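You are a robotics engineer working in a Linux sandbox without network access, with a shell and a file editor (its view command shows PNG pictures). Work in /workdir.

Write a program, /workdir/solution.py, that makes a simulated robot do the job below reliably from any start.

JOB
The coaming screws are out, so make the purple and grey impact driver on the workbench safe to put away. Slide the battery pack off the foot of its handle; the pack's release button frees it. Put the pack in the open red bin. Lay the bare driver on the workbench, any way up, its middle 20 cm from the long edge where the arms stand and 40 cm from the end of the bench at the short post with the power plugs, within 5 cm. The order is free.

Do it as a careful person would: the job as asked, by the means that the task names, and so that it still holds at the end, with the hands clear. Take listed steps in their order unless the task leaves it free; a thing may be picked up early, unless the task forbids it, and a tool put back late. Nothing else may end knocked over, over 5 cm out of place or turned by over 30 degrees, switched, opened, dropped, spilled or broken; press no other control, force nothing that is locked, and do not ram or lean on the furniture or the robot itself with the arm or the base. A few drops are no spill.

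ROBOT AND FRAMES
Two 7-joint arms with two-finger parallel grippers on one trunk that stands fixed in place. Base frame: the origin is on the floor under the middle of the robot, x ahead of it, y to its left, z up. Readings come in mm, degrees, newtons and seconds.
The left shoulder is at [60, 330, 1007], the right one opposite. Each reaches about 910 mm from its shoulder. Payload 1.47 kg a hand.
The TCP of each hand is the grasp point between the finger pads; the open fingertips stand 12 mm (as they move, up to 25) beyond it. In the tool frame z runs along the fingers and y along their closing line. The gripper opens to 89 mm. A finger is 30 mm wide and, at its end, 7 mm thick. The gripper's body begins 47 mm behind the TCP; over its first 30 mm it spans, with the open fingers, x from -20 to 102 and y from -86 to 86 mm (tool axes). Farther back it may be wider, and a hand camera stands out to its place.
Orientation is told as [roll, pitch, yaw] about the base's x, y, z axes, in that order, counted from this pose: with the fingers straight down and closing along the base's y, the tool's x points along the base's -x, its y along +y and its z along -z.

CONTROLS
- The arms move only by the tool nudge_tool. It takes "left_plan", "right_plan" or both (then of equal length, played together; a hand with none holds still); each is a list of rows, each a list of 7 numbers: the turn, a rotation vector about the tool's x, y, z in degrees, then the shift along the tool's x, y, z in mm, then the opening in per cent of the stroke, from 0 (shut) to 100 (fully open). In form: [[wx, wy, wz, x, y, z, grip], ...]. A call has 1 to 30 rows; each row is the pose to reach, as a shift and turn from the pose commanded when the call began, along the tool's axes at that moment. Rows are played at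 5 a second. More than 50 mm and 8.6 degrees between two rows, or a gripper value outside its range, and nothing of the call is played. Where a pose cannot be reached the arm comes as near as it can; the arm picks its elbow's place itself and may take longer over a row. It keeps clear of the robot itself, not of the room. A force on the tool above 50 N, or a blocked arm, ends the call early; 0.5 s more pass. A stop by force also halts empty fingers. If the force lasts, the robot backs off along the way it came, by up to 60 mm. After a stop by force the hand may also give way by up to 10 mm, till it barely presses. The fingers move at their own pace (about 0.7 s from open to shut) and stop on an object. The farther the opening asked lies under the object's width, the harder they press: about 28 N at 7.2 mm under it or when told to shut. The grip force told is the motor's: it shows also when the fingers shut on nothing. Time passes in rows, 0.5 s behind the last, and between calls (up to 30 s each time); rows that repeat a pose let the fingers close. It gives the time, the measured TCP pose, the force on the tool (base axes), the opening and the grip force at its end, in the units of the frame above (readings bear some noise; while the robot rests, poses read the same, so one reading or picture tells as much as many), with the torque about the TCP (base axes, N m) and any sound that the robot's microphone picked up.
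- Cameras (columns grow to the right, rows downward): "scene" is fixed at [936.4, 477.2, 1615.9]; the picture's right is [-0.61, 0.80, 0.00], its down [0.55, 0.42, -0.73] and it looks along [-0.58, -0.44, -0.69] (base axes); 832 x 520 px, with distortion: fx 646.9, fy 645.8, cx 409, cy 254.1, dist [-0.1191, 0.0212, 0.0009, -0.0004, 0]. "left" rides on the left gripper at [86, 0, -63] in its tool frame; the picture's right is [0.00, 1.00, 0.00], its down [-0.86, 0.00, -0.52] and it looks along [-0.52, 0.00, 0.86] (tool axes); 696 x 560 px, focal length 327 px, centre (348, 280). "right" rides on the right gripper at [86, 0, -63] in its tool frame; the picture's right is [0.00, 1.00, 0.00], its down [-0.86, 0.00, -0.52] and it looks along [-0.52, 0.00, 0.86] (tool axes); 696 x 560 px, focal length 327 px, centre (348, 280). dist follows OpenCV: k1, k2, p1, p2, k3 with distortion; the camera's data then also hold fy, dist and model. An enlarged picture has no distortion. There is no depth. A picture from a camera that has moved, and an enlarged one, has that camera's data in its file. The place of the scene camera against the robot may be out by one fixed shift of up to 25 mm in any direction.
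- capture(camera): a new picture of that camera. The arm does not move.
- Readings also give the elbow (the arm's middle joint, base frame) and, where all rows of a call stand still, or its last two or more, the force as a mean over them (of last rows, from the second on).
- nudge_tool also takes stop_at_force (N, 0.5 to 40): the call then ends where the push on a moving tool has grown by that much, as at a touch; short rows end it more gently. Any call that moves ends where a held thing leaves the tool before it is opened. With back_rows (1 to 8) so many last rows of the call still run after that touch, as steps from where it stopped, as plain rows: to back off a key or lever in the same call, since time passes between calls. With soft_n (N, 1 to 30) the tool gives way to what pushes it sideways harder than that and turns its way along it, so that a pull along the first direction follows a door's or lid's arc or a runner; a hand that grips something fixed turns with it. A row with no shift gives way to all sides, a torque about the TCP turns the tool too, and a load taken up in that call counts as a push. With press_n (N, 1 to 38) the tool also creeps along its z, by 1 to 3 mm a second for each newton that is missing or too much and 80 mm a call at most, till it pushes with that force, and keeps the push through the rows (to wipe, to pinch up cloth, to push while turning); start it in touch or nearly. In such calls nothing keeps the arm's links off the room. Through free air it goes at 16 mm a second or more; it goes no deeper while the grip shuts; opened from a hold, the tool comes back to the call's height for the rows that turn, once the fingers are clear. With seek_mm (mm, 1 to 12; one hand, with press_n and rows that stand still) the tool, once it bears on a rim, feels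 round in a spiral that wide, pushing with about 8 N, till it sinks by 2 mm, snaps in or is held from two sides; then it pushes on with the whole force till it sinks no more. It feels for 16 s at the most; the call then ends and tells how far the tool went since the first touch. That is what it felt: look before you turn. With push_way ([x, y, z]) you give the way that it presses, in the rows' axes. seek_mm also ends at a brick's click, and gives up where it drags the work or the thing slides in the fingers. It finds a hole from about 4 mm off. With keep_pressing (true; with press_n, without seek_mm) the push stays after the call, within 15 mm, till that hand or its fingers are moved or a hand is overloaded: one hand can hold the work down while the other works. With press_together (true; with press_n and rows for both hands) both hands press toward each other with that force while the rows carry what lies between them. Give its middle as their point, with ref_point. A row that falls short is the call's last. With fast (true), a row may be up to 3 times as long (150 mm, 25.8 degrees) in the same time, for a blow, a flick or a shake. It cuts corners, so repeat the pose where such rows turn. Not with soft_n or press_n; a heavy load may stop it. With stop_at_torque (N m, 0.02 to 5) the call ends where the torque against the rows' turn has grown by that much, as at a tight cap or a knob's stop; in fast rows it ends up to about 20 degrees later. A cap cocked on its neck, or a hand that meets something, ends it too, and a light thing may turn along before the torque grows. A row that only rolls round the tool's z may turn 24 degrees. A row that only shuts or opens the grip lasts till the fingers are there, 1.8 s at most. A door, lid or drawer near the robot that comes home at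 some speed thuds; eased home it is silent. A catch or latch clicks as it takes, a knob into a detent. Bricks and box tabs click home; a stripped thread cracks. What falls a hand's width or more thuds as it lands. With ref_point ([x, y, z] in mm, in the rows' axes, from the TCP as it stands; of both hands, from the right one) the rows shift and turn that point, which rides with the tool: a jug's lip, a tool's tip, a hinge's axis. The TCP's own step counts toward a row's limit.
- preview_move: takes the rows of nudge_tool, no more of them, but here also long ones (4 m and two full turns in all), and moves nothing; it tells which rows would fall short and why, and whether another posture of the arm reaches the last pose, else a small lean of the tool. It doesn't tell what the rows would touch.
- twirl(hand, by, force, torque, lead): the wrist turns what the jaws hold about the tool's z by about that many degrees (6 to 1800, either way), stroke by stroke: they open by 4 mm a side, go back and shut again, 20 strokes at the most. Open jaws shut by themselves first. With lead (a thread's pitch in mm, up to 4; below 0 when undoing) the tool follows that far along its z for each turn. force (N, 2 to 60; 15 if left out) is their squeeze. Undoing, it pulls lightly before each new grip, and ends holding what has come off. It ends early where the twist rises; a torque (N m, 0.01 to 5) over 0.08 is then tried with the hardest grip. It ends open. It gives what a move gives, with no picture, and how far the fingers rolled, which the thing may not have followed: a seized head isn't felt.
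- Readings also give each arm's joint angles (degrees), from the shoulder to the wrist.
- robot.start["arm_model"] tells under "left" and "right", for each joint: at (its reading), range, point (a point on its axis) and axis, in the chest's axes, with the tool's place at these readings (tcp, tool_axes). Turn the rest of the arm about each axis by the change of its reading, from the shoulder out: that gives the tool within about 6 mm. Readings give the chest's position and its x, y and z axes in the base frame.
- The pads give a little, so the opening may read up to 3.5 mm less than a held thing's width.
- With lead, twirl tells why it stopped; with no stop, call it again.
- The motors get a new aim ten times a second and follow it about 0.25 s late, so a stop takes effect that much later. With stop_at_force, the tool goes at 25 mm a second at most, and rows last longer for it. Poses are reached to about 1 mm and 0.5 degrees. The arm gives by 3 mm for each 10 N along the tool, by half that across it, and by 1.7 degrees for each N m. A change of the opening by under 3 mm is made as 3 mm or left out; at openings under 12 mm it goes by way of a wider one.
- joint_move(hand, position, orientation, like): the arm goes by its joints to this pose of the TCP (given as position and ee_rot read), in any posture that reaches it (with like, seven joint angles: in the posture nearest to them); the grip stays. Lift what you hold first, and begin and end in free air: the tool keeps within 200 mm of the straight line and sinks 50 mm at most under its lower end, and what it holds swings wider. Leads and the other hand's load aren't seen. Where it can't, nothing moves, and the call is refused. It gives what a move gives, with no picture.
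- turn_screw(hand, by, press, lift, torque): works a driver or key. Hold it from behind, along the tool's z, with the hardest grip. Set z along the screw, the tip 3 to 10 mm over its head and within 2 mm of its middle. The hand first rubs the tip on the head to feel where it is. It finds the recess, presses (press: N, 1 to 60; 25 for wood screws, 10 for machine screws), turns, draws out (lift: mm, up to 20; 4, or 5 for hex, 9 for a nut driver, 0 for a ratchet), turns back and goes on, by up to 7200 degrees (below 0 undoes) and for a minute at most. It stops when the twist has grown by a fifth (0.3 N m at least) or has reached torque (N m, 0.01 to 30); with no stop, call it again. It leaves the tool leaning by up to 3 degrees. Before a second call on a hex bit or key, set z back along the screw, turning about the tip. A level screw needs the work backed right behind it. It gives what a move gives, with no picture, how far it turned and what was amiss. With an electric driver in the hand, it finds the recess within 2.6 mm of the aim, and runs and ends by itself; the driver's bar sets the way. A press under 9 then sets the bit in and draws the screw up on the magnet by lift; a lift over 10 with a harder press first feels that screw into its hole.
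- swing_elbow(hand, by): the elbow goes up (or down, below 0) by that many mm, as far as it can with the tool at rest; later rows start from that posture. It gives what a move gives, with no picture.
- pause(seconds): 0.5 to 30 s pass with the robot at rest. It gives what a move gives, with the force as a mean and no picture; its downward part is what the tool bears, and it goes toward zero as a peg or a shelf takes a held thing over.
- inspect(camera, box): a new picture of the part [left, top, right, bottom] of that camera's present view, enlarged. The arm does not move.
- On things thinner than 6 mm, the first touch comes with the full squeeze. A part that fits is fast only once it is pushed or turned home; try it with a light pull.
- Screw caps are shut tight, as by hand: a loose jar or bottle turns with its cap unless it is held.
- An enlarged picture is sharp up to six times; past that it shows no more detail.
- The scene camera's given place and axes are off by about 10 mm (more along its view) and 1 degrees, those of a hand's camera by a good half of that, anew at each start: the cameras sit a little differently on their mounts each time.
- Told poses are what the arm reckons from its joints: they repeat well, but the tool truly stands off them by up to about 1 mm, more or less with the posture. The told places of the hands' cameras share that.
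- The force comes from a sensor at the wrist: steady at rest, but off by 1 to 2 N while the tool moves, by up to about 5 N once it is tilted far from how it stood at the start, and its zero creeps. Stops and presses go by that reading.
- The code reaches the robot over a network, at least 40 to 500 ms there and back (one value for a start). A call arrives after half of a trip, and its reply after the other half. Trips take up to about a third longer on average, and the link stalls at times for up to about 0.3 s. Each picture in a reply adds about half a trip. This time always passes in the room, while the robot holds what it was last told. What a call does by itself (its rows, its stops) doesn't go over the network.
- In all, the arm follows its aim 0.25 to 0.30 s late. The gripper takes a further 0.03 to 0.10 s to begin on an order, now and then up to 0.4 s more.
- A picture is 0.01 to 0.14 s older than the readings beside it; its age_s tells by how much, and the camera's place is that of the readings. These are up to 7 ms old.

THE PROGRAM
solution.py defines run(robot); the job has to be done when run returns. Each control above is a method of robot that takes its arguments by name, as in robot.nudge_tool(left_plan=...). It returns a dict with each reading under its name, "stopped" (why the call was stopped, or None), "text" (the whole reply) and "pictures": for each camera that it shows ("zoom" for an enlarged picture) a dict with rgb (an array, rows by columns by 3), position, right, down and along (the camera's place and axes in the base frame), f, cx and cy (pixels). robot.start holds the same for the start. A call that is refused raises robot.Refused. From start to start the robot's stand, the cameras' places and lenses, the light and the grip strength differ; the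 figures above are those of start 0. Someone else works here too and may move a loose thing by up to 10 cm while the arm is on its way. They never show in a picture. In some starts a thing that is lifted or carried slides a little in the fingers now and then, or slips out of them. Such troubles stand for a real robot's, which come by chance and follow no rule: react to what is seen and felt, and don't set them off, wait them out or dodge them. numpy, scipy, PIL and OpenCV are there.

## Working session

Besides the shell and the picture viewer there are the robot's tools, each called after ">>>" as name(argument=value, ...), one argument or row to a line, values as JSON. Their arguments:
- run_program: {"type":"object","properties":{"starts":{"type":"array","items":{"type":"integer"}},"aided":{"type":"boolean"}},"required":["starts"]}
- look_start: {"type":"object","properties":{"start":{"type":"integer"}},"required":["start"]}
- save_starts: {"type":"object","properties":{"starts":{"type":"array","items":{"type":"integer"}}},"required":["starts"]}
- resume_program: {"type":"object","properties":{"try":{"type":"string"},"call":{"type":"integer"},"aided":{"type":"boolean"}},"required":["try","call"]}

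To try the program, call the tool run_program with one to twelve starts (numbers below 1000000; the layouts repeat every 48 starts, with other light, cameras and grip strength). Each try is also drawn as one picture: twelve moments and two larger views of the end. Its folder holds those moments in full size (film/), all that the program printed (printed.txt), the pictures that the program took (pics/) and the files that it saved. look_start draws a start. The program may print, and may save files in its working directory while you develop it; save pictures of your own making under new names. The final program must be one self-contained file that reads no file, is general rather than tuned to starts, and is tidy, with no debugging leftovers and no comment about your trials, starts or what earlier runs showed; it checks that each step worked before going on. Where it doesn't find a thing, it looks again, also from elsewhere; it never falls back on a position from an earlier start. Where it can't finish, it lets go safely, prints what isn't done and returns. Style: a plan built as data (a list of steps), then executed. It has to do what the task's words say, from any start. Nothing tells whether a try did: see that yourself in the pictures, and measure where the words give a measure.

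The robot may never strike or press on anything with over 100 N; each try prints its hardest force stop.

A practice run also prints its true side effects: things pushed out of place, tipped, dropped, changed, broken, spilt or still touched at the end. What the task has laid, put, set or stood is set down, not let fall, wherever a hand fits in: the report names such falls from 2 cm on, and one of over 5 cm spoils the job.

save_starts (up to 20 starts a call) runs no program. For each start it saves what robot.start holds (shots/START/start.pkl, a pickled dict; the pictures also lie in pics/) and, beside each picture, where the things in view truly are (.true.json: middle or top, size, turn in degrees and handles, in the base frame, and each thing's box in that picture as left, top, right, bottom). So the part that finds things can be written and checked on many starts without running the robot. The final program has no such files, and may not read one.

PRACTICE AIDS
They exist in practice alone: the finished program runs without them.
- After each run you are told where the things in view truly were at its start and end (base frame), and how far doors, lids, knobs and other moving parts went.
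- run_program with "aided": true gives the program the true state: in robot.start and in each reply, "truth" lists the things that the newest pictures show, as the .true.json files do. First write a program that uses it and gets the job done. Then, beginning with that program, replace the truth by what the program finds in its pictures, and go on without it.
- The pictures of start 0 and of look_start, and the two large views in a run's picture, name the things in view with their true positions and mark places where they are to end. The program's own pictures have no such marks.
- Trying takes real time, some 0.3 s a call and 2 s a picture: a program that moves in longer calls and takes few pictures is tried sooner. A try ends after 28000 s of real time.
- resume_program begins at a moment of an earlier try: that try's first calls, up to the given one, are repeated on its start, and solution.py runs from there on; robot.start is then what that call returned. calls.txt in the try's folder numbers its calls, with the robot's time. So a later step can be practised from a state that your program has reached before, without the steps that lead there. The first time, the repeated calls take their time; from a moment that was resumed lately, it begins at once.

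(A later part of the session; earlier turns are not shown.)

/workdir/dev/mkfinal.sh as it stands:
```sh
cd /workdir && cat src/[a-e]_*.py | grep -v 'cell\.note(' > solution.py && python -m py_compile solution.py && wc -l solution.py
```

>>> resume_program(
  try="037_start32",
  call=113,
  aided=true,
)

```text
start 32: the program ran to its end; ended at 241 s after 11 calls; force stops 0; side effects: battery was dropped, not set down; battery pack was let fall 6 cm into its place; picture: runs/038_start32/film.png
truly, at the start (base frame, mm): impact driver middle [596.0, -33.0, 832.0], turned 44.0 degrees; battery pack middle [670.0, -103.0, 838.0], turned 44.0 degrees; parts bin middle [520.0, 250.0, 862.0], turned -180.0 degrees; staging bench top top [596.0, -20.0, 800.0], turned 90.0 degrees
truly, at the end (base frame, mm): impact driver middle [681.0, -108.0, 831.0], turned -123.0 degrees; battery pack middle [512.0, -242.0, 822.0], turned -138.0 degrees; parts bin middle [520.0, 250.0, 862.0], turned -180.0 degrees; staging bench top top [596.0, -20.0, 800.0], turned 90.0 degrees; impact driver pack release button middle [470.0, -280.0, 818.0], slid to -0.0 (shut 0.0, open 4.0); impact driver trigger middle [682.0, -130.0, 831.0], slid to -0.0 (shut 0.0, open 8.0); impact driver chuck middle [700.0, -189.0, 828.0], turned to -0.0 degrees (shut 0.0, open 360.0); impact driver direction switch middle [706.0, -120.0, 834.0], slid to -3.9 (shut -4.0, open 4.0); battery charger middle [710.0, -535.0, 824.0], turned 90.0 degrees; forward toe rail middle [838.0, -352.0, 819.0], turned 90.0 degrees; battery charger plug middle [695.0, -698.0, 875.0], turned -180.0 degrees
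truly, parts that move: impact driver direction switch slides from -4 (shut) to 4 (open) mm: -4 at the start, -4 to -3.9 on the way, -3.9 at the end; impact driver trigger slides from 0 (shut) to 8 (open) mm: -0 at the start, -0 to -0 on the way, -0 at the end; impact driver pack release button slides from 0 (shut) to 4 (open) mm: -0 at the start, -0 to 4 on the way, -0 at the end; impact driver chuck turns from 0 (shut) to 360 (open) degrees: -0 at the start, -0 to -0 on the way, -0 at the end
start [ 477.4 -195.5  866. ] [ 1.4 -1.4  2.6] [-0.1 -0.1  0. ] 43.9 28.3  [([478.0, -195.0, 838.0], -132.0, 89)]
1 [ 477.3 -195.5  877.8] [ 0.1  0.1 -3.2] [0. 0. 0.] 43.9 27.4  [([478.0, -195.0, 850.0], -132.0, 89)]
2 [ 477.5 -195.   890.1] [-0.1 -0.1 -3.4] [ 0. -0.  0.] 43.9 27.4  [([478.0, -195.0, 862.0], -132.0, 89)]
3 [ 477.3 -196.2  901.2] [ 0.  -0.2 -3.3] [0. 0. 0.] 43.9 27.7  [([478.0, -196.0, 873.0], -132.0, 89)]
4 [ 477.4 -195.2  914.8] [ 0.  -0.3 -2.9] [ 0.1 -0.   0. ] 43.9 27.7  [([478.0, -195.0, 887.0], -132.0, 89)]
5 [ 477.7 -195.6  926. ] [-0.3 -0.1  0.6] [ 0.  -0.1  0. ] 0.0 19.9 stopped in row 2 (left hand): the held thing left the tool; the comman [([512.0, -242.0, 822.0], -138.0, 0)]
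6 [ 476.9 -195.6  938.7] [-0.1 -0.1  0.4] [ 0. -0.  0.] 0.0 20.9  [([512.0, -242.0, 822.0], -138.0, 0)]
7 [ 478.1 -195.1  950.6] [-0.1 -0.1  0.4] [ 0. -0.  0.] 0.0 20.3  [([512.0, -242.0, 822.0], -138.0, 0)]
8 [ 476.9 -195.9  961.3] [0.1 0.  0.4] [0. 0. 0.] 0.0 20.4  [([512.0, -242.0, 822.0], -138.0, 0)]
9 [ 477.3 -195.3  973.3] [ 0.  -0.1  0.2] [ 0. -0.  0.] 0.0 20.4  [([512.0, -242.0, 822.0], -138.0, 0)]
10 [ 477.2 -195.3  986.5] [-0.1 -0.2  0.3] [ 0. -0.  0.] 0.0 21.2  [([512.0, -242.0, 822.0], -138.0, 0)]
11 [ 477.2 -195.1  997.2] [-0.1 -0.1  0.4] [ 0. -0.  0.] 0.0 20.4  [([512.0, -242.0, 822.0], -138.0, 0)]
```

```bash
cd /workdir && sh dev/mkfinal.sh && md5sum solution.py dev/sol_final1.py runs/037_start27/solution.py
```

```text
974 solution.py
c4fa4a224fe58ac0fbcea745cea6d7aa  solution.py
c4fa4a224fe58ac0fbcea745cea6d7aa  dev/sol_final1.py
c4fa4a224fe58ac0fbcea745cea6d7aa  runs/037_start27/solution.py
```

>>> run_program(
  starts=[1001,2002,3003,4004,5005,6006,7007,8008,9009,10010,11011,12012],
  aided=false,
)

```text
start 1001: the program ran to its end; ended at 256 s after 118 calls; force stops 0; side effects: none; picture: runs/039_start1001/film.png
truly, at the start (base frame, mm): impact driver middle [596.0, 17.0, 832.0], turned 44.0 degrees; battery pack middle [670.0, -53.0, 838.0], turned 44.0 degrees; parts bin middle [520.0, 300.0, 862.0], turned -180.0 degrees; staging bench top top [596.0, 30.0, 800.0], turned 90.0 degrees; impact driver direction switch middle [575.0, 35.0, 835.0], slid to -4.0 (shut -4.0, open 4.0); impact driver trigger middle [600.0, 39.0, 832.0], slid to -0.0 (shut 0.0, open 8.0)
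truly, at the end (base frame, mm): impact driver middle [578.0, -239.0, 831.0], turned -122.0 degrees; battery pack middle [520.0, 301.0, 842.0], turned -179.0 degrees; parts bin middle [520.0, 300.0, 862.0], turned -180.0 degrees; staging bench top top [596.0, 30.0, 800.0], turned 90.0 degrees; impact driver chuck middle [597.0, -320.0, 828.0], turned to -0.0 degrees (shut 0.0, open 360.0); impact driver trigger middle [579.0, -261.0, 831.0], slid to -0.0 (shut 0.0, open 8.0); impact driver direction switch middle [602.0, -251.0, 834.0], slid to -3.9 (shut -4.0, open 4.0); wooden wedge middle [720.0, 390.0, 809.0], turned -180.0 degrees; wooden wedge middle [720.0, 436.0, 809.0], turned -180.0 degrees; battery charger middle [710.0, -485.0, 824.0], turned 90.0 degrees; wooden wedge middle [720.0, 482.0, 809.0], turned -180.0 degrees; battery charger plug middle [695.0, -648.0, 875.0], turned -180.0 degrees; old bronze screw middle [694.0, 580.0, 809.0], turned 102.0 degrees; screw tray middle [710.0, 590.0, 816.0], turned -180.0 degrees; aft toe rail middle [838.0, 343.0, 819.0], turned 90.0 degrees; forward toe rail middle [838.0, -302.0, 819.0], turned 90.0 degrees
truly, parts that move: impact driver direction switch slides from -4 (shut) to 4 (open) mm: -4 at the start, -4 to -3.9 on the way, -3.9 at the end; impact driver trigger slides from 0 (shut) to 8 (open) mm: -0 at the start, -0 to -0 on the way, -0 at the end; impact driver pack release button slides from 0 (shut) to 4 (open) mm: -0 at the start, -0 to 4 on the way, -0 at the end; impact driver chuck turns from 0 (shut) to 360 (open) degrees: -0 at the start, -0 to -0 on the way, -0 at the end
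Done: the pack is in the bin and the bare driver lies at its place.

start 2002: the program ran to its end; ended at 287 s after 131 calls; force stops 1, the hardest at 50 N; side effects: none; picture: runs/039_start2002/film.png
truly, at the start (base frame, mm): impact driver middle [596.0, 17.0, 832.0], turned 44.0 degrees; battery pack middle [670.0, -53.0, 838.0], turned 44.0 degrees; parts bin middle [520.0, 300.0, 862.0], turned -180.0 degrees; staging bench top top [596.0, 30.0, 800.0], turned 90.0 degrees; impact driver direction switch middle [575.0, 35.0, 835.0], slid to -4.0 (shut -4.0, open 4.0); impact driver chuck middle [596.0, 100.0, 829.0], turned to -0.0 degrees (shut 0.0, open 360.0)
truly, at the end (base frame, mm): impact driver middle [577.0, -241.0, 831.0], turned -128.0 degrees; battery pack middle [520.0, 302.0, 826.0], turned 180.0 degrees; parts bin middle [520.0, 300.0, 862.0], turned 180.0 degrees; staging bench top top [596.0, 30.0, 800.0], turned 90.0 degrees; impact driver chuck middle [588.0, -323.0, 828.0], turned to -0.0 degrees (shut 0.0, open 360.0); impact driver trigger middle [576.0, -263.0, 831.0], slid to -0.0 (shut 0.0, open 8.0); impact driver direction switch middle [600.0, -255.0, 834.0], slid to -3.9 (shut -4.0, open 4.0); wooden wedge middle [720.0, 390.0, 809.0], turned -180.0 degrees; wooden wedge middle [720.0, 436.0, 809.0], turned -180.0 degrees; battery charger middle [710.0, -485.0, 824.0], turned 90.0 degrees; wooden wedge middle [720.0, 482.0, 809.0], turned -180.0 degrees; old bronze screw middle [694.0, 580.0, 809.0], turned 102.0 degrees; old bronze screw middle [713.0, 580.0, 809.0], turned 92.0 degrees; screw tray middle [710.0, 590.0, 816.0], turned -180.0 degrees; aft toe rail middle [838.0, 343.0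, 819.0], turned 90.0 degrees; forward toe rail middle [838.0, -302.0, 819.0], turned 90.0 degrees
truly, parts that move: impact driver direction switch slides from -4 (shut) to 4 (open) mm: -4 at the start, -4 to -3.9 on the way, -3.9 at the end; impact driver chuck turns from 0 (shut) to 360 (open) degrees: -0 at the start, -0 to -0 on the way, -0 at the end; impact driver trigger slides from 0 (shut) to 8 (open) mm: -0 at the start, -0 to -0 on the way, -0 at the end; impact driver pack release button slides from 0 (shut) to 4 (open) mm: -0 at the start, -0 to 4 on the way, -0 at the end
Setback in the step 'put the pack in the red bin': the left hand was stopped: stopped in row 9 (left hand): the held thing left the tool; the commanded pose is now the measured one.
Done: the pack is in the bin and the bare driver lies at its place.

start 3003: the program ran to its end; ended at 259 s after 121 calls; force stops 0; side effects: none; picture: runs/039_start3003/film.png
truly, at the start (base frame, mm): impact driver middle [596.0, -33.0, 832.0], turned 44.0 degrees; battery pack middle [670.0, -103.0, 838.0], turned 44.0 degrees; parts bin middle [520.0, 250.0, 862.0], turned -180.0 degrees; staging bench top top [596.0, -20.0, 800.0], turned 90.0 degrees; impact driver direction switch middle [575.0, -15.0, 835.0], slid to -4.0 (shut -4.0, open 4.0); impact driver trigger middle [600.0, -11.0, 832.0], slid to -0.0 (shut 0.0, open 8.0)
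truly, at the end (base frame, mm): impact driver middle [583.0, -299.0, 831.0], turned -118.0 degrees; battery pack middle [521.0, 250.0, 842.0], turned 0.0 degrees; parts bin middle [520.0, 250.0, 862.0], turned -180.0 degrees; staging bench top top [596.0, -20.0, 800.0], turned 90.0 degrees; impact driver trigger middle [586.0, -321.0, 831.0], slid to -0.0 (shut 0.0, open 8.0); impact driver direction switch middle [609.0, -309.0, 834.0], slid to -3.9 (shut -4.0, open 4.0); impact driver chuck middle [608.0, -378.0, 828.0], turned to -0.0 degrees (shut 0.0, open 360.0); wooden wedge middle [720.0, 340.0, 809.0], turned -180.0 degrees; wooden wedge middle [720.0, 386.0, 809.0], turned -180.0 degrees; wooden wedge middle [720.0, 432.0, 809.0], turned -180.0 degrees; battery charger middle [710.0, -535.0, 824.0], turned 90.0 degrees; old bronze screw middle [694.0, 530.0, 809.0], turned 102.0 degrees; screw tray middle [710.0, 540.0, 816.0], turned -180.0 degrees; forward toe rail middle [838.0, -352.0, 819.0], turned 90.0 degrees; aft toe rail middle [838.0, 293.0, 819.0], turned 90.0 degrees; battery charger plug middle [695.0, -698.0, 875.0], turned -180.0 degrees
truly, parts that move: impact driver direction switch slides from -4 (shut) to 4 (open) mm: -4 at the start, -4 to -3.9 on the way, -3.9 at the end; impact driver trigger slides from 0 (shut) to 8 (open) mm: -0 at the start, -0 to -0 on the way, -0 at the end; impact driver pack release button slides from 0 (shut) to 4 (open) mm: -0 at the start, -0 to 4 on the way, -0 at the end; impact driver chuck turns from 0 (shut) to 360 (open) degrees: -0 at the start, -0 to -0 on the way, -0 at the end
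Done: the pack is in the bin and the bare driver lies at its place.

start 4004: the program ran to its end; ended at 278 s after 117 calls; force stops 0; side effects: none; picture: runs/039_start4004/film.png
truly, at the start (base frame, mm): impact driver middle [596.0, 67.0, 832.0], turned 44.0 degrees; battery pack middle [670.0, -3.0, 838.0], turned 44.0 degrees; parts bin middle [520.0, 350.0, 862.0], turned 180.0 degrees; impact driver direction switch middle [575.0, 84.0, 835.0], slid to -4.0 (shut -4.0, open 4.0); impact driver trigger middle [600.0, 89.0, 832.0], slid to -0.0 (shut 0.0, open 8.0)
truly, at the end (base frame, mm): impact driver middle [580.0, -200.0, 831.0], turned -118.0 degrees; battery pack middle [518.0, 351.0, 842.0], turned -180.0 degrees; parts bin middle [520.0, 350.0, 862.0], turned -180.0 degrees; staging bench top top [596.0, 80.0, 800.0], turned 90.0 degrees; impact driver chuck middle [605.0, -279.0, 828.0], turned to -0.0 degrees (shut 0.0, open 360.0); impact driver trigger middle [583.0, -222.0, 831.0], slid to -0.0 (shut 0.0, open 8.0); impact driver direction switch middle [606.0, -210.0, 834.0], slid to -3.9 (shut -4.0, open 4.0); battery charger middle [710.0, -435.0, 824.0], turned 90.0 degrees; wooden wedge middle [720.0, 440.0, 809.0], turned -180.0 degrees; wooden wedge middle [720.0, 486.0, 809.0], turned -180.0 degrees; wooden wedge middle [720.0, 532.0, 809.0], turned -180.0 degrees; aft toe rail middle [838.0, 393.0, 819.0], turned 90.0 degrees; forward toe rail middle [838.0, -252.0, 819.0], turned 90.0 degrees; old bronze screw middle [694.0, 630.0, 809.0], turned 102.0 degrees
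truly, parts that move: impact driver direction switch slides from -4 (shut) to 4 (open) mm: -4 at the start, -4 to -3.9 on the way, -3.9 at the end; impact driver trigger slides from 0 (shut) to 8 (open) mm: -0 at the start, -0 to -0 on the way, -0 at the end; impact driver chuck turns from 0 (shut) to 360 (open) degrees: -0 at the start, -0 to -0 on the way, -0 at the end; impact driver pack release button slides from 0 (shut) to 4 (open) mm: -0 at the start, -0 to 4 on the way, -0 at the end
Done: the pack is in the bin and the bare driver lies at its place.

start 5005: the program ran to its end; ended at 261 s after 125 calls; force stops 0; side effects: none; picture: runs/039_start5005/film.png
truly, at the start (base frame, mm): impact driver middle [646.0, 17.0, 832.0], turned 44.0 degrees; battery pack middle [720.0, -53.0, 838.0], turned 44.0 degrees; parts bin middle [570.0, 300.0, 862.0], turned -180.0 degrees; staging bench top top [646.0, 30.0, 800.0], turned 90.0 degrees; impact driver direction switch middle [625.0, 35.0, 835.0], slid to -4.0 (shut -4.0, open 4.0); impact driver chuck middle [646.0, 100.0, 829.0], turned to -0.0 degrees (shut 0.0, open 360.0)
truly, at the end (base frame, mm): impact driver middle [631.0, -251.0, 831.0], turned -122.0 degrees; battery pack middle [570.0, 298.0, 842.0], turned -180.0 degrees; parts bin middle [570.0, 300.0, 862.0], turned -180.0 degrees; staging bench top top [646.0, 30.0, 800.0], turned 90.0 degrees; impact driver chuck middle [650.0, -332.0, 828.0], turned to -0.0 degrees (shut 0.0, open 360.0); impact driver trigger middle [632.0, -273.0, 831.0], slid to -0.0 (shut 0.0, open 8.0); impact driver direction switch middle [655.0, -263.0, 834.0], slid to -3.9 (shut -4.0, open 4.0); wooden wedge middle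 [770.0, 390.0, 809.0], turned -180.0 degrees; wooden wedge middle [770.0, 436.0, 809.0], turned -180.0 degrees; battery charger middle [760.0, -485.0, 824.0], turned 90.0 degrees; wooden wedge middle [770.0, 482.0, 809.0], turned -180.0 degrees; battery charger plug middle [745.0, -648.0, 875.0], turned -180.0 degrees; old bronze screw middle [744.0, 580.0, 809.0], turned 102.0 degrees; screw tray middle [760.0, 590.0, 816.0], turned -180.0 degrees
truly, parts that move: impact driver direction switch slides from -4 (shut) to 4 (open) mm: -4 at the start, -4 to -3.9 on the way, -3.9 at the end; impact driver chuck turns from 0 (shut) to 360 (open) degrees: -0 at the start, -0 to -0 on the way, -0 at the end; impact driver trigger slides from 0 (shut) to 8 (open) mm: -0 at the start, -0 to -0 on the way, -0 at the end; impact driver pack release button slides from 0 (shut) to 4 (open) mm: -0 at the start, -0 to 4 on the way, -0 at the end
Done: the pack is in the bin and the bare driver lies at its place.

start 6006: the program ran to its end; ended at 257 s after 123 calls; force stops 0; side effects: none; picture: runs/039_start6006/film.png
truly, at the start (base frame, mm): impact driver middle [546.0, 17.0, 832.0], turned 44.0 degrees; battery pack middle [620.0, -53.0, 838.0], turned 44.0 degrees; parts bin middle [470.0, 300.0, 862.0], turned -180.0 degrees; staging bench top top [546.0, 30.0, 800.0], turned 90.0 degrees; impact driver direction switch middle [525.0, 35.0, 835.0], slid to -4.0 (shut -4.0, open 4.0); impact driver chuck middle [546.0, 100.0, 829.0], turned to -0.0 degrees (shut 0.0, open 360.0); impact driver trigger middle [550.0, 39.0, 832.0], slid to -0.0 (shut 0.0, open 8.0)
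truly, at the end (base frame, mm): impact driver middle [530.0, -252.0, 831.0], turned -121.0 degrees; battery pack middle [469.0, 298.0, 842.0], turned 0.0 degrees; parts bin middle [470.0, 300.0, 862.0], turned -180.0 degrees; staging bench top top [546.0, 30.0, 800.0], turned 90.0 degrees; impact driver chuck middle [552.0, -332.0, 828.0], turned to -0.0 degrees (shut 0.0, open 360.0); impact driver trigger middle [532.0, -274.0, 831.0], slid to -0.0 (shut 0.0, open 8.0); impact driver direction switch middle [555.0, -263.0, 834.0], slid to -3.9 (shut -4.0, open 4.0); wooden wedge middle [670.0, 390.0, 809.0], turned -180.0 degrees; wooden wedge middle [670.0, 436.0, 809.0], turned -180.0 degrees; battery charger middle [660.0, -485.0, 824.0], turned 90.0 degrees; wooden wedge middle [670.0, 482.0, 809.0], turned -180.0 degrees; aft toe rail middle [788.0, 343.0, 819.0], turned 90.0 degrees; forward toe rail middle [788.0, -302.0, 819.0], turned 90.0 degrees; old bronze screw middle [644.0, 580.0, 809.0], turned 102.0 degrees; screw tray middle [660.0, 590.0, 816.0], turned -180.0 degrees
truly, parts that move: impact driver direction switch slides from -4 (shut) to 4 (open) mm: -4 at the start, -4 to -3.9 on the way, -3.9 at the end; impact driver chuck turns from 0 (shut) to 360 (open) degrees: -0 at the start, -0 to -0 on the way, -0 at the end; impact driver trigger slides from 0 (shut) to 8 (open) mm: -0 at the start, -0 to -0 on the way, -0 at the end; impact driver pack release button slides from 0 (shut) to 4 (open) mm: -0 at the start, -0 to 4 on the way, -0 at the end
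Done: the pack is in the bin and the bare driver lies at its place.

start 7007: the program ran to its end; ended at 265 s after 124 calls; force stops 0; side effects: none; picture: runs/039_start7007/film.png
truly, at the start (base frame, mm): impact driver middle [596.0, 17.0, 832.0], turned 44.0 degrees; battery pack middle [670.0, -53.0, 838.0], turned 44.0 degrees; parts bin middle [520.0, 300.0, 862.0], turned -180.0 degrees; staging bench top top [596.0, 30.0, 800.0], turned 90.0 degrees; impact driver direction switch middle [575.0, 35.0, 835.0], slid to -4.0 (shut -4.0, open 4.0); impact driver chuck middle [596.0, 100.0, 829.0], turned to -0.0 degrees (shut 0.0, open 360.0); impact driver trigger middle [600.0, 39.0, 832.0], slid to -0.0 (shut 0.0, open 8.0)
truly, at the end (base frame, mm): impact driver middle [582.0, -251.0, 831.0], turned -118.0 degrees; battery pack middle [521.0, 302.0, 842.0], turned -1.0 degrees; parts bin middle [520.0, 300.0, 862.0], turned -180.0 degrees; staging bench top top [596.0, 30.0, 800.0], turned 90.0 degrees; impact driver chuck middle [608.0, -330.0, 828.0], turned to -0.0 degrees (shut 0.0, open 360.0); impact driver trigger middle [585.0, -273.0, 831.0], slid to -0.0 (shut 0.0, open 8.0); impact driver direction switch middle [608.0, -261.0, 834.0], slid to -3.9 (shut -4.0, open 4.0); wooden wedge middle [720.0, 390.0, 809.0], turned -180.0 degrees; wooden wedge middle [720.0, 436.0, 809.0], turned -180.0 degrees; battery charger middle [710.0, -485.0, 824.0], turned 90.0 degrees; wooden wedge middle [720.0, 482.0, 809.0], turned -180.0 degrees; old bronze screw middle [694.0, 580.0, 809.0], turned 102.0 degrees; old bronze screw middle [713.0, 580.0, 809.0], turned 92.0 degrees; screw tray middle [710.0, 590.0,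 816.0], turned -180.0 degrees; aft toe rail middle [838.0, 343.0, 819.0], turned 90.0 degrees; forward toe rail middle [838.0, -302.0, 819.0], turned 90.0 degrees
truly, parts that move: impact driver direction switch slides from -4 (shut) to 4 (open) mm: -4 at the start, -4 to -3.9 on the way, -3.9 at the end; impact driver chuck turns from 0 (shut) to 360 (open) degrees: -0 at the start, -0 to -0 on the way, -0 at the end; impact driver trigger slides from 0 (shut) to 8 (open) mm: -0 at the start, -0 to -0 on the way, -0 at the end; impact driver pack release button slides from 0 (shut) to 4 (open) mm: -0 at the start, -0 to 4 on the way, -0 at the end
Done: the pack is in the bin and the bare driver lies at its place.

start 8008: the program ran to its end; ended at 436 s after 187 calls; force stops 0; side effects: none; picture: runs/039_start8008/film.png
truly, at the start (base frame, mm): impact driver middle [646.0, 17.0, 832.0], turned 44.0 degrees; battery pack middle [720.0, -53.0, 838.0], turned 44.0 degrees; parts bin middle [570.0, 300.0, 862.0], turned -180.0 degrees; staging bench top top [646.0, 30.0, 800.0], turned 90.0 degrees; impact driver direction switch middle [625.0, 35.0, 835.0], slid to -4.0 (shut -4.0, open 4.0); impact driver chuck middle [646.0, 100.0, 829.0], turned to -0.0 degrees (shut 0.0, open 360.0); impact driver trigger middle [650.0, 39.0, 832.0], slid to -0.0 (shut 0.0, open 8.0)
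truly, at the end (base frame, mm): impact driver middle [632.0, -245.0, 831.0], turned -122.0 degrees; battery pack middle [567.0, 301.0, 842.0], turned -180.0 degrees; parts bin middle [570.0, 300.0, 862.0], turned -180.0 degrees; staging bench top top [646.0, 30.0, 800.0], turned 90.0 degrees; impact driver pack release button middle [510.0, 297.0, 841.0], slid to -0.0 (shut 0.0, open 4.0); impact driver chuck middle [653.0, -326.0, 828.0], turned to -0.0 degrees (shut 0.0, open 360.0); impact driver trigger middle [634.0, -267.0, 831.0], slid to -0.0 (shut 0.0, open 8.0); impact driver direction switch middle [657.0, -257.0, 834.0], slid to -3.9 (shut -4.0, open 4.0); wooden wedge middle [770.0, 390.0, 809.0], turned -180.0 degrees; wooden wedge middle [770.0, 436.0, 809.0], turned -180.0 degrees; wooden wedge middle [770.0, 482.0, 809.0], turned -180.0 degrees; old bronze screw middle [744.0, 580.0, 809.0], turned 102.0 degrees; old bronze screw middle [763.0, 580.0, 809.0], turned 92.0 degrees; screw tray middle [760.0, 590.0, 816.0], turned -180.0 degrees
truly, parts that move: impact driver direction switch slides from -4 (shut) to 4 (open) mm: -4 at the start, -4 to -3.9 on the way, -3.9 at the end; impact driver chuck turns from 0 (shut) to 360 (open) degrees: -0 at the start, -0 to -0 on the way, -0 at the end; impact driver trigger slides from 0 (shut) to 8 (open) mm: -0 at the start, -0 to -0 on the way, -0 at the end; impact driver pack release button slides from 0 (shut) to 4 (open) mm: -0 at the start, -0 to 4 on the way, -0 at the end
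Setback in the step 'put the pack in the red bin': the left hand was stopped: stopped in row 10 (left hand): the held thing left the tool; the commanded pose is now the measured one.
Setback in the step 'put the pack in the red bin': the left hand was stopped: stopped in row 8 (left hand): the held thing left the tool; the commanded pose is now the measured one.
Setback in the step 'put the pack in the red bin': the pack has moved.
Done: the pack is in the bin and the bare driver lies at its place.

start 9009: the program ran to its end; ended at 393 s after 186 calls; force stops 0; side effects: none; picture: runs/039_start9009/film.png
truly, at the start (base frame, mm): impact driver middle [646.0, 17.0, 832.0], turned 44.0 degrees; battery pack middle [720.0, -53.0, 838.0], turned 44.0 degrees; parts bin middle [570.0, 300.0, 862.0], turned 180.0 degrees; staging bench top top [646.0, 30.0, 800.0], turned 90.0 degrees
truly, at the end (base frame, mm): impact driver middle [629.0, -244.0, 831.0], turned -121.0 degrees; battery pack middle [570.0, 300.0, 826.0], turned 0.0 degrees; parts bin middle [570.0, 300.0, 862.0], turned 180.0 degrees; staging bench top top [646.0, 30.0, 800.0], turned 90.0 degrees; impact driver chuck middle [651.0, -324.0, 828.0], turned to 0.0 degrees (shut 0.0, open 360.0); impact driver pack release button middle [627.0, 301.0, 822.0], slid to -0.0 (shut 0.0, open 4.0); impact driver trigger middle [631.0, -266.0, 831.0], slid to -0.0 (shut 0.0, open 8.0); impact driver direction switch middle [654.0, -255.0, 834.0], slid to -3.9 (shut -4.0, open 4.0); wooden wedge middle [770.0, 390.0, 809.0], turned -180.0 degrees; wooden wedge middle [770.0, 436.0, 809.0], turned -180.0 degrees; battery charger middle [760.0, -485.0, 824.0], turned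 90.0 degrees; wooden wedge middle [770.0, 482.0, 809.0], turned -180.0 degrees; old bronze screw middle [744.0, 580.0, 809.0], turned 102.0 degrees; old bronze screw middle [764.0, 580.0, 809.0], turned 92.0 degrees; screw tray middle [760.0, 590.0, 816.0], turned -180.0 degrees
truly, parts that move: impact driver direction switch slides from -4 (shut) to 4 (open) mm: -4 at the start, -4 to -3.9 on the way, -3.9 at the end; impact driver trigger slides from 0 (shut) to 8 (open) mm: -0 at the start, -0 to -0 on the way, -0 at the end; impact driver pack release button slides from 0 (shut) to 4 (open) mm: -0 at the start, -0 to 4 on the way, -0 at the end; impact driver chuck turns from 0 (shut) to 360 (open) degrees: -0 at the start, -0 to -0 on the way, 0 at the end
Setback in the step 'put the pack in the red bin': the left hand was stopped: stopped in row 5 (left hand): the held thing left the tool; the commanded pose is now the measured one.
Setback in the step 'put the pack in the red bin': the pack has moved.
Setback in the step 'put the pack in the red bin': the left hand was stopped: stopped in row 6 (left hand): the held thing left the tool; the commanded pose is now the measured one.
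Done: the pack is in the bin and the bare driver lies at its place.

start 10010: the program ran to its end; ended at 281 s after 123 calls; force stops 0; side effects: none; picture: runs/039_start10010/film.png
truly, at the start (base frame, mm): impact driver middle [546.0, 17.0, 832.0], turned 44.0 degrees; battery pack middle [620.0, -53.0, 838.0], turned 44.0 degrees; parts bin middle [470.0, 300.0, 862.0], turned -180.0 degrees; staging bench top top [546.0, 30.0, 800.0], turned 90.0 degrees; impact driver chuck middle [546.0, 100.0, 829.0], turned to -0.0 degrees (shut 0.0, open 360.0); impact driver direction switch middle [525.0, 35.0, 835.0], slid to -4.0 (shut -4.0, open 4.0); impact driver trigger middle [550.0, 39.0, 832.0], slid to -0.0 (shut 0.0, open 8.0)
truly, at the end (base frame, mm): impact driver middle [527.0, -256.0, 831.0], turned -122.0 degrees; battery pack middle [470.0, 301.0, 842.0], turned 0.0 degrees; parts bin middle [470.0, 300.0, 862.0], turned -180.0 degrees; staging bench top top [546.0, 30.0, 800.0], turned 90.0 degrees; impact driver chuck middle [546.0, -337.0, 828.0], turned to -0.0 degrees (shut 0.0, open 360.0); impact driver direction switch middle [551.0, -268.0, 834.0], slid to -3.9 (shut -4.0, open 4.0); impact driver trigger middle [528.0, -278.0, 831.0], slid to -0.0 (shut 0.0, open 8.0); wooden wedge middle [670.0, 390.0, 809.0], turned -180.0 degrees; wooden wedge middle [670.0, 436.0, 809.0], turned -180.0 degrees; battery charger middle [660.0, -485.0, 824.0], turned 90.0 degrees; wooden wedge middle [670.0, 482.0, 809.0], turned -180.0 degrees; aft toe rail middle [788.0, 343.0, 819.0], turned 90.0 degrees; forward toe rail middle [788.0, -302.0, 819.0], turned 90.0 degrees; old bronze screw middle [644.0, 580.0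, 809.0], turned 102.0 degrees; screw tray middle [660.0, 590.0, 816.0], turned -180.0 degrees
truly, parts that move: impact driver chuck turns from 0 (shut) to 360 (open) degrees: -0 at the start, -0 to -0 on the way, -0 at the end; impact driver direction switch slides from -4 (shut) to 4 (open) mm: -4 at the start, -4 to -3.9 on the way, -3.9 at the end; impact driver trigger slides from 0 (shut) to 8 (open) mm: -0 at the start, -0 to -0 on the way, -0 at the end; impact driver pack release button slides from 0 (shut) to 4 (open) mm: -0 at the start, -0 to 4 on the way, -0 at the end
Done: the pack is in the bin and the bare driver lies at its place.

start 11011: the program ran to its end; ended at 249 s after 119 calls; force stops 0; side effects: none; picture: runs/039_start11011/film.png
truly, at the start (base frame, mm): impact driver middle [596.0, 17.0, 832.0], turned 44.0 degrees; battery pack middle [670.0, -53.0, 838.0], turned 44.0 degrees; parts bin middle [520.0, 300.0, 862.0], turned 180.0 degrees; staging bench top top [596.0, 30.0, 800.0], turned 90.0 degrees; impact driver direction switch middle [575.0, 34.0, 835.0], slid to -4.0 (shut -4.0, open 4.0); impact driver chuck middle [596.0, 100.0, 829.0], turned to -0.0 degrees (shut 0.0, open 360.0)
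truly, at the end (base frame, mm): impact driver middle [577.0, -245.0, 831.0], turned -118.0 degrees; battery pack middle [521.0, 299.0, 842.0], turned 0.0 degrees; parts bin middle [520.0, 300.0, 862.0], turned -180.0 degrees; staging bench top top [596.0, 30.0, 800.0], turned 90.0 degrees; impact driver chuck middle [602.0, -325.0, 828.0], turned to -0.0 degrees (shut 0.0, open 360.0); impact driver trigger middle [580.0, -267.0, 831.0], slid to -0.0 (shut 0.0, open 8.0); impact driver direction switch middle [602.0, -256.0, 834.0], slid to -3.9 (shut -4.0, open 4.0); wooden wedge middle [720.0, 390.0, 809.0], turned -180.0 degrees; wooden wedge middle [720.0, 436.0, 809.0], turned -180.0 degrees; battery charger middle [710.0, -485.0, 824.0], turned 90.0 degrees; wooden wedge middle [720.0, 482.0, 809.0], turned -180.0 degrees; battery charger plug middle [695.0, -648.0, 875.0], turned -180.0 degrees; old bronze screw middle [694.0, 580.0, 809.0], turned 102.0 degrees; screw tray middle [710.0, 590.0, 816.0], turned -180.0 degrees; aft toe rail middle [838.0, 343.0, 819.0], turned 90.0 degrees; forward toe rail middle [838.0, -302.0, 819.0], turned 90.0 degrees
truly, parts that move: impact driver direction switch slides from -4 (shut) to 4 (open) mm: -4 at the start, -4 to -3.9 on the way, -3.9 at the end; impact driver chuck turns from 0 (shut) to 360 (open) degrees: -0 at the start, -0 to -0 on the way, -0 at the end; impact driver trigger slides from 0 (shut) to 8 (open) mm: -0 at the start, -0 to -0 on the way, -0 at the end; impact driver pack release button slides from 0 (shut) to 4 (open) mm: -0 at the start, -0 to 4 on the way, -0 at the end
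Done: the pack is in the bin and the bare driver lies at its place.

start 12012: the program ran to its end; ended at 309 s after 126 calls; force stops 0; side effects: none; picture: runs/039_start12012/film.png
truly, at the start (base frame, mm): impact driver middle [596.0, -33.0, 832.0], turned 44.0 degrees; battery pack middle [670.0, -103.0, 838.0], turned 44.0 degrees; parts bin middle [520.0, 250.0, 862.0], turned -180.0 degrees; staging bench top top [596.0, -20.0, 800.0], turned 90.0 degrees; impact driver direction switch middle [575.0, -15.0, 835.0], slid to -4.0 (shut -4.0, open 4.0)
truly, at the end (base frame, mm): impact driver middle [578.0, -300.0, 831.0], turned -120.0 degrees; battery pack middle [522.0, 252.0, 842.0], turned 0.0 degrees; parts bin middle [520.0, 250.0, 862.0], turned -180.0 degrees; staging bench top top [596.0, -20.0, 800.0], turned 90.0 degrees; impact driver trigger middle [580.0, -322.0, 831.0], slid to -0.0 (shut 0.0, open 8.0); impact driver direction switch middle [603.0, -310.0, 834.0], slid to -3.9 (shut -4.0, open 4.0); impact driver chuck middle [601.0, -379.0, 828.0], turned to -0.0 degrees (shut 0.0, open 360.0); wooden wedge middle [720.0, 340.0, 809.0], turned -180.0 degrees; wooden wedge middle [720.0, 386.0, 809.0], turned -180.0 degrees; wooden wedge middle [720.0, 432.0, 809.0], turned -180.0 degrees; battery charger middle [710.0, -535.0, 824.0], turned 90.0 degrees; old bronze screw middle [694.0, 530.0, 809.0], turned 102.0 degrees; old bronze screw middle [713.0, 530.0, 809.0], turned 92.0 degrees; screw tray middle [710.0, 540.0, 816.0], turned -180.0 degrees; old bronze screw middle [733.0, 530.0, 809.0], turned 82.0 degrees; forward toe rail middle [838.0, -352.0, 819.0], turned 90.0 degrees
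truly, parts that move: impact driver direction switch slides from -4 (shut) to 4 (open) mm: -4 at the start, -4 to -3.9 on the way, -3.9 at the end; impact driver trigger slides from 0 (shut) to 8 (open) mm: -0 at the start, -0 to -0 on the way, -0 at the end; impact driver pack release button slides from 0 (shut) to 4 (open) mm: -0 at the start, -0 to 4 on the way, -0 at the end; impact driver chuck turns from 0 (shut) to 360 (open) degrees: -0 at the start, -0 to -0 on the way, -0 at the end
Done: the pack is in the bin and the bare driver lies at its place.
```

```bash
cd /workdir && md5sum solution.py dev/sol_final1.py runs/039_start12012/solution.py
echo "tries with slips / slips:"; grep -l "left the tool" runs/037*/printed.txt runs/039*/printed.txt | wc -l; cat runs/037*/printed.txt runs/039*/printed.txt | grep -c "left the tool"
echo "other setbacks:"; grep -H Setback runs/037*/printed.txt runs/039*/printed.txt | grep -v "left the tool" | cut -c1-140
grep -n -i -E "truth|note\(|open\(|pickle" solution.py; tail -32 solution.py
```

```text
c4fa4a224fe58ac0fbcea745cea6d7aa  solution.py
c4fa4a224fe58ac0fbcea745cea6d7aa  dev/sol_final1.py
c4fa4a224fe58ac0fbcea745cea6d7aa  runs/039_start12012/solution.py
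tries with slips / slips:
6
12
other setbacks:
runs/037_start32/printed.txt:Setback in the step 'put the pack in the red bin': the fingers did not close on the pack.
runs/037_start35/printed.txt:Setback in the step 'put the pack in the red bin': the fingers did not close on the pack.
runs/039_start8008/printed.txt:Setback in the step 'put the pack in the red bin': the pack has moved.
runs/039_start9009/printed.txt:Setback in the step 'put the pack in the red bin': the pack has moved.
Step = namedtuple("Step", "task action is_done")

PLAN = [
    Step("find the bench's edges and height", survey, bench_known),
    Step("lay the driver between the hands", bring_driver, driver_at_work_place),
    Step("free the pack with its release button", release_latch, pack_unlatched),
    Step("slide the pack off the foot", slide_off, pack_off_foot),
    Step("put the pack in the red bin", stow_pack, pack_in_bin),
    Step("lay the bare driver at its place", lay_driver, driver_at_place),
    Step("take the hands clear", Cell.clear_hands, hands_clear),
]
ROUNDS = 12


def run(robot):
    """Works through the plan; after a setback, clears the hands and goes over it again."""
    cell = Cell(robot)
    for _ in range(ROUNDS):
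        pending = list(PLAN)
        try:
            for step in PLAN:
                if not step.is_done(cell):
                    step.action(cell)
                    require(step.is_done(cell), "the check afterwards failed")
                pending.remove(step)
            print("Done: the pack is in the bin and the bare driver lies at its place.")
            return
        except (Trouble, robot.Refused) as trouble:
            print(f"Setback in the step '{pending[0].task}': {trouble}.")
        with contextlib.suppress(Trouble, robot.Refused):
            cell.clear_hands()
    print("Not done: " + "; ".join(step.task for step in pending) + ".")
```

View /workdir/runs/039_start9009/film.png

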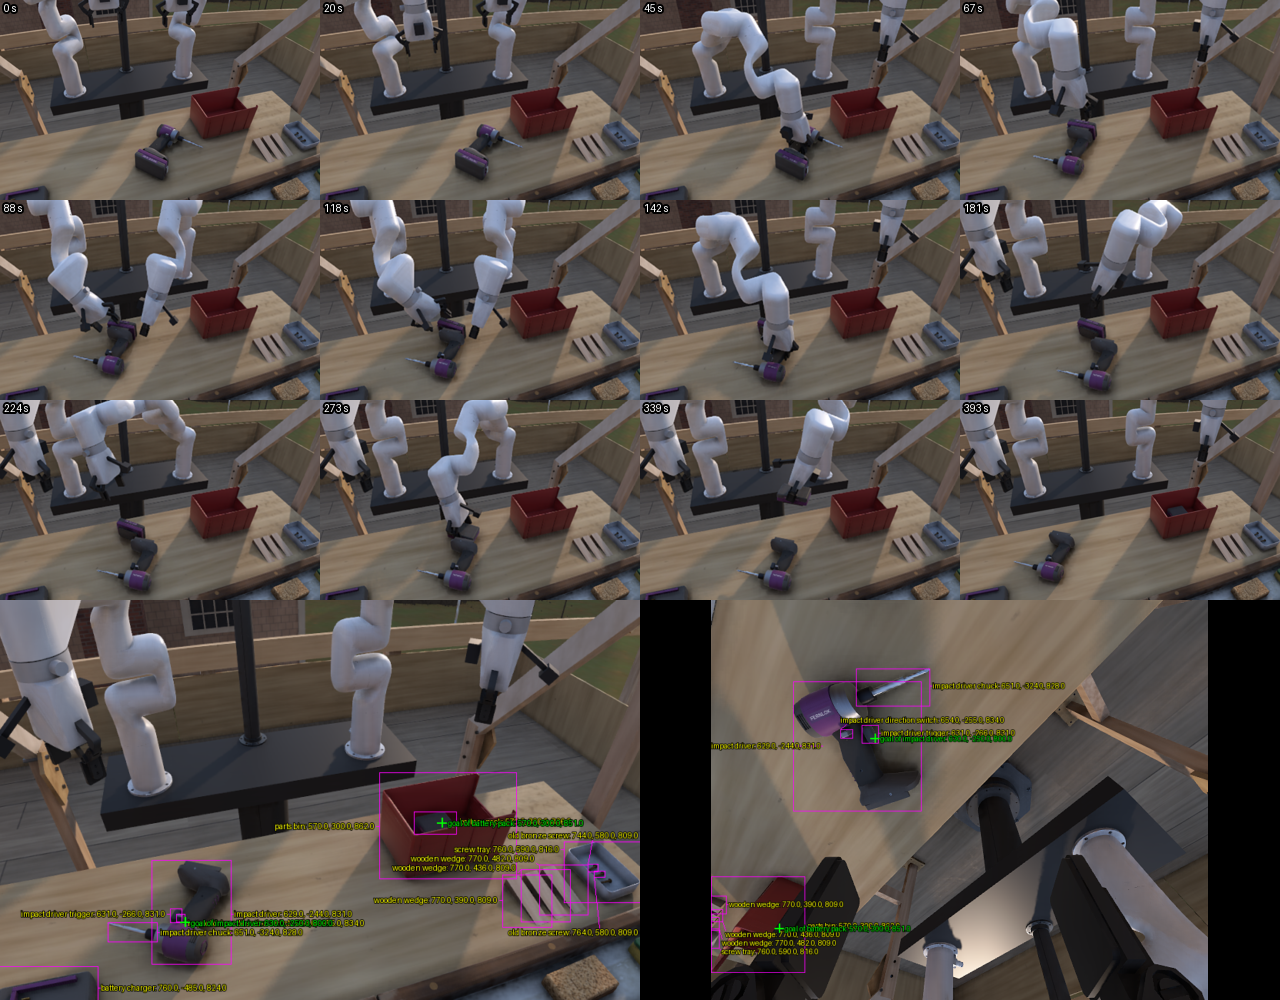

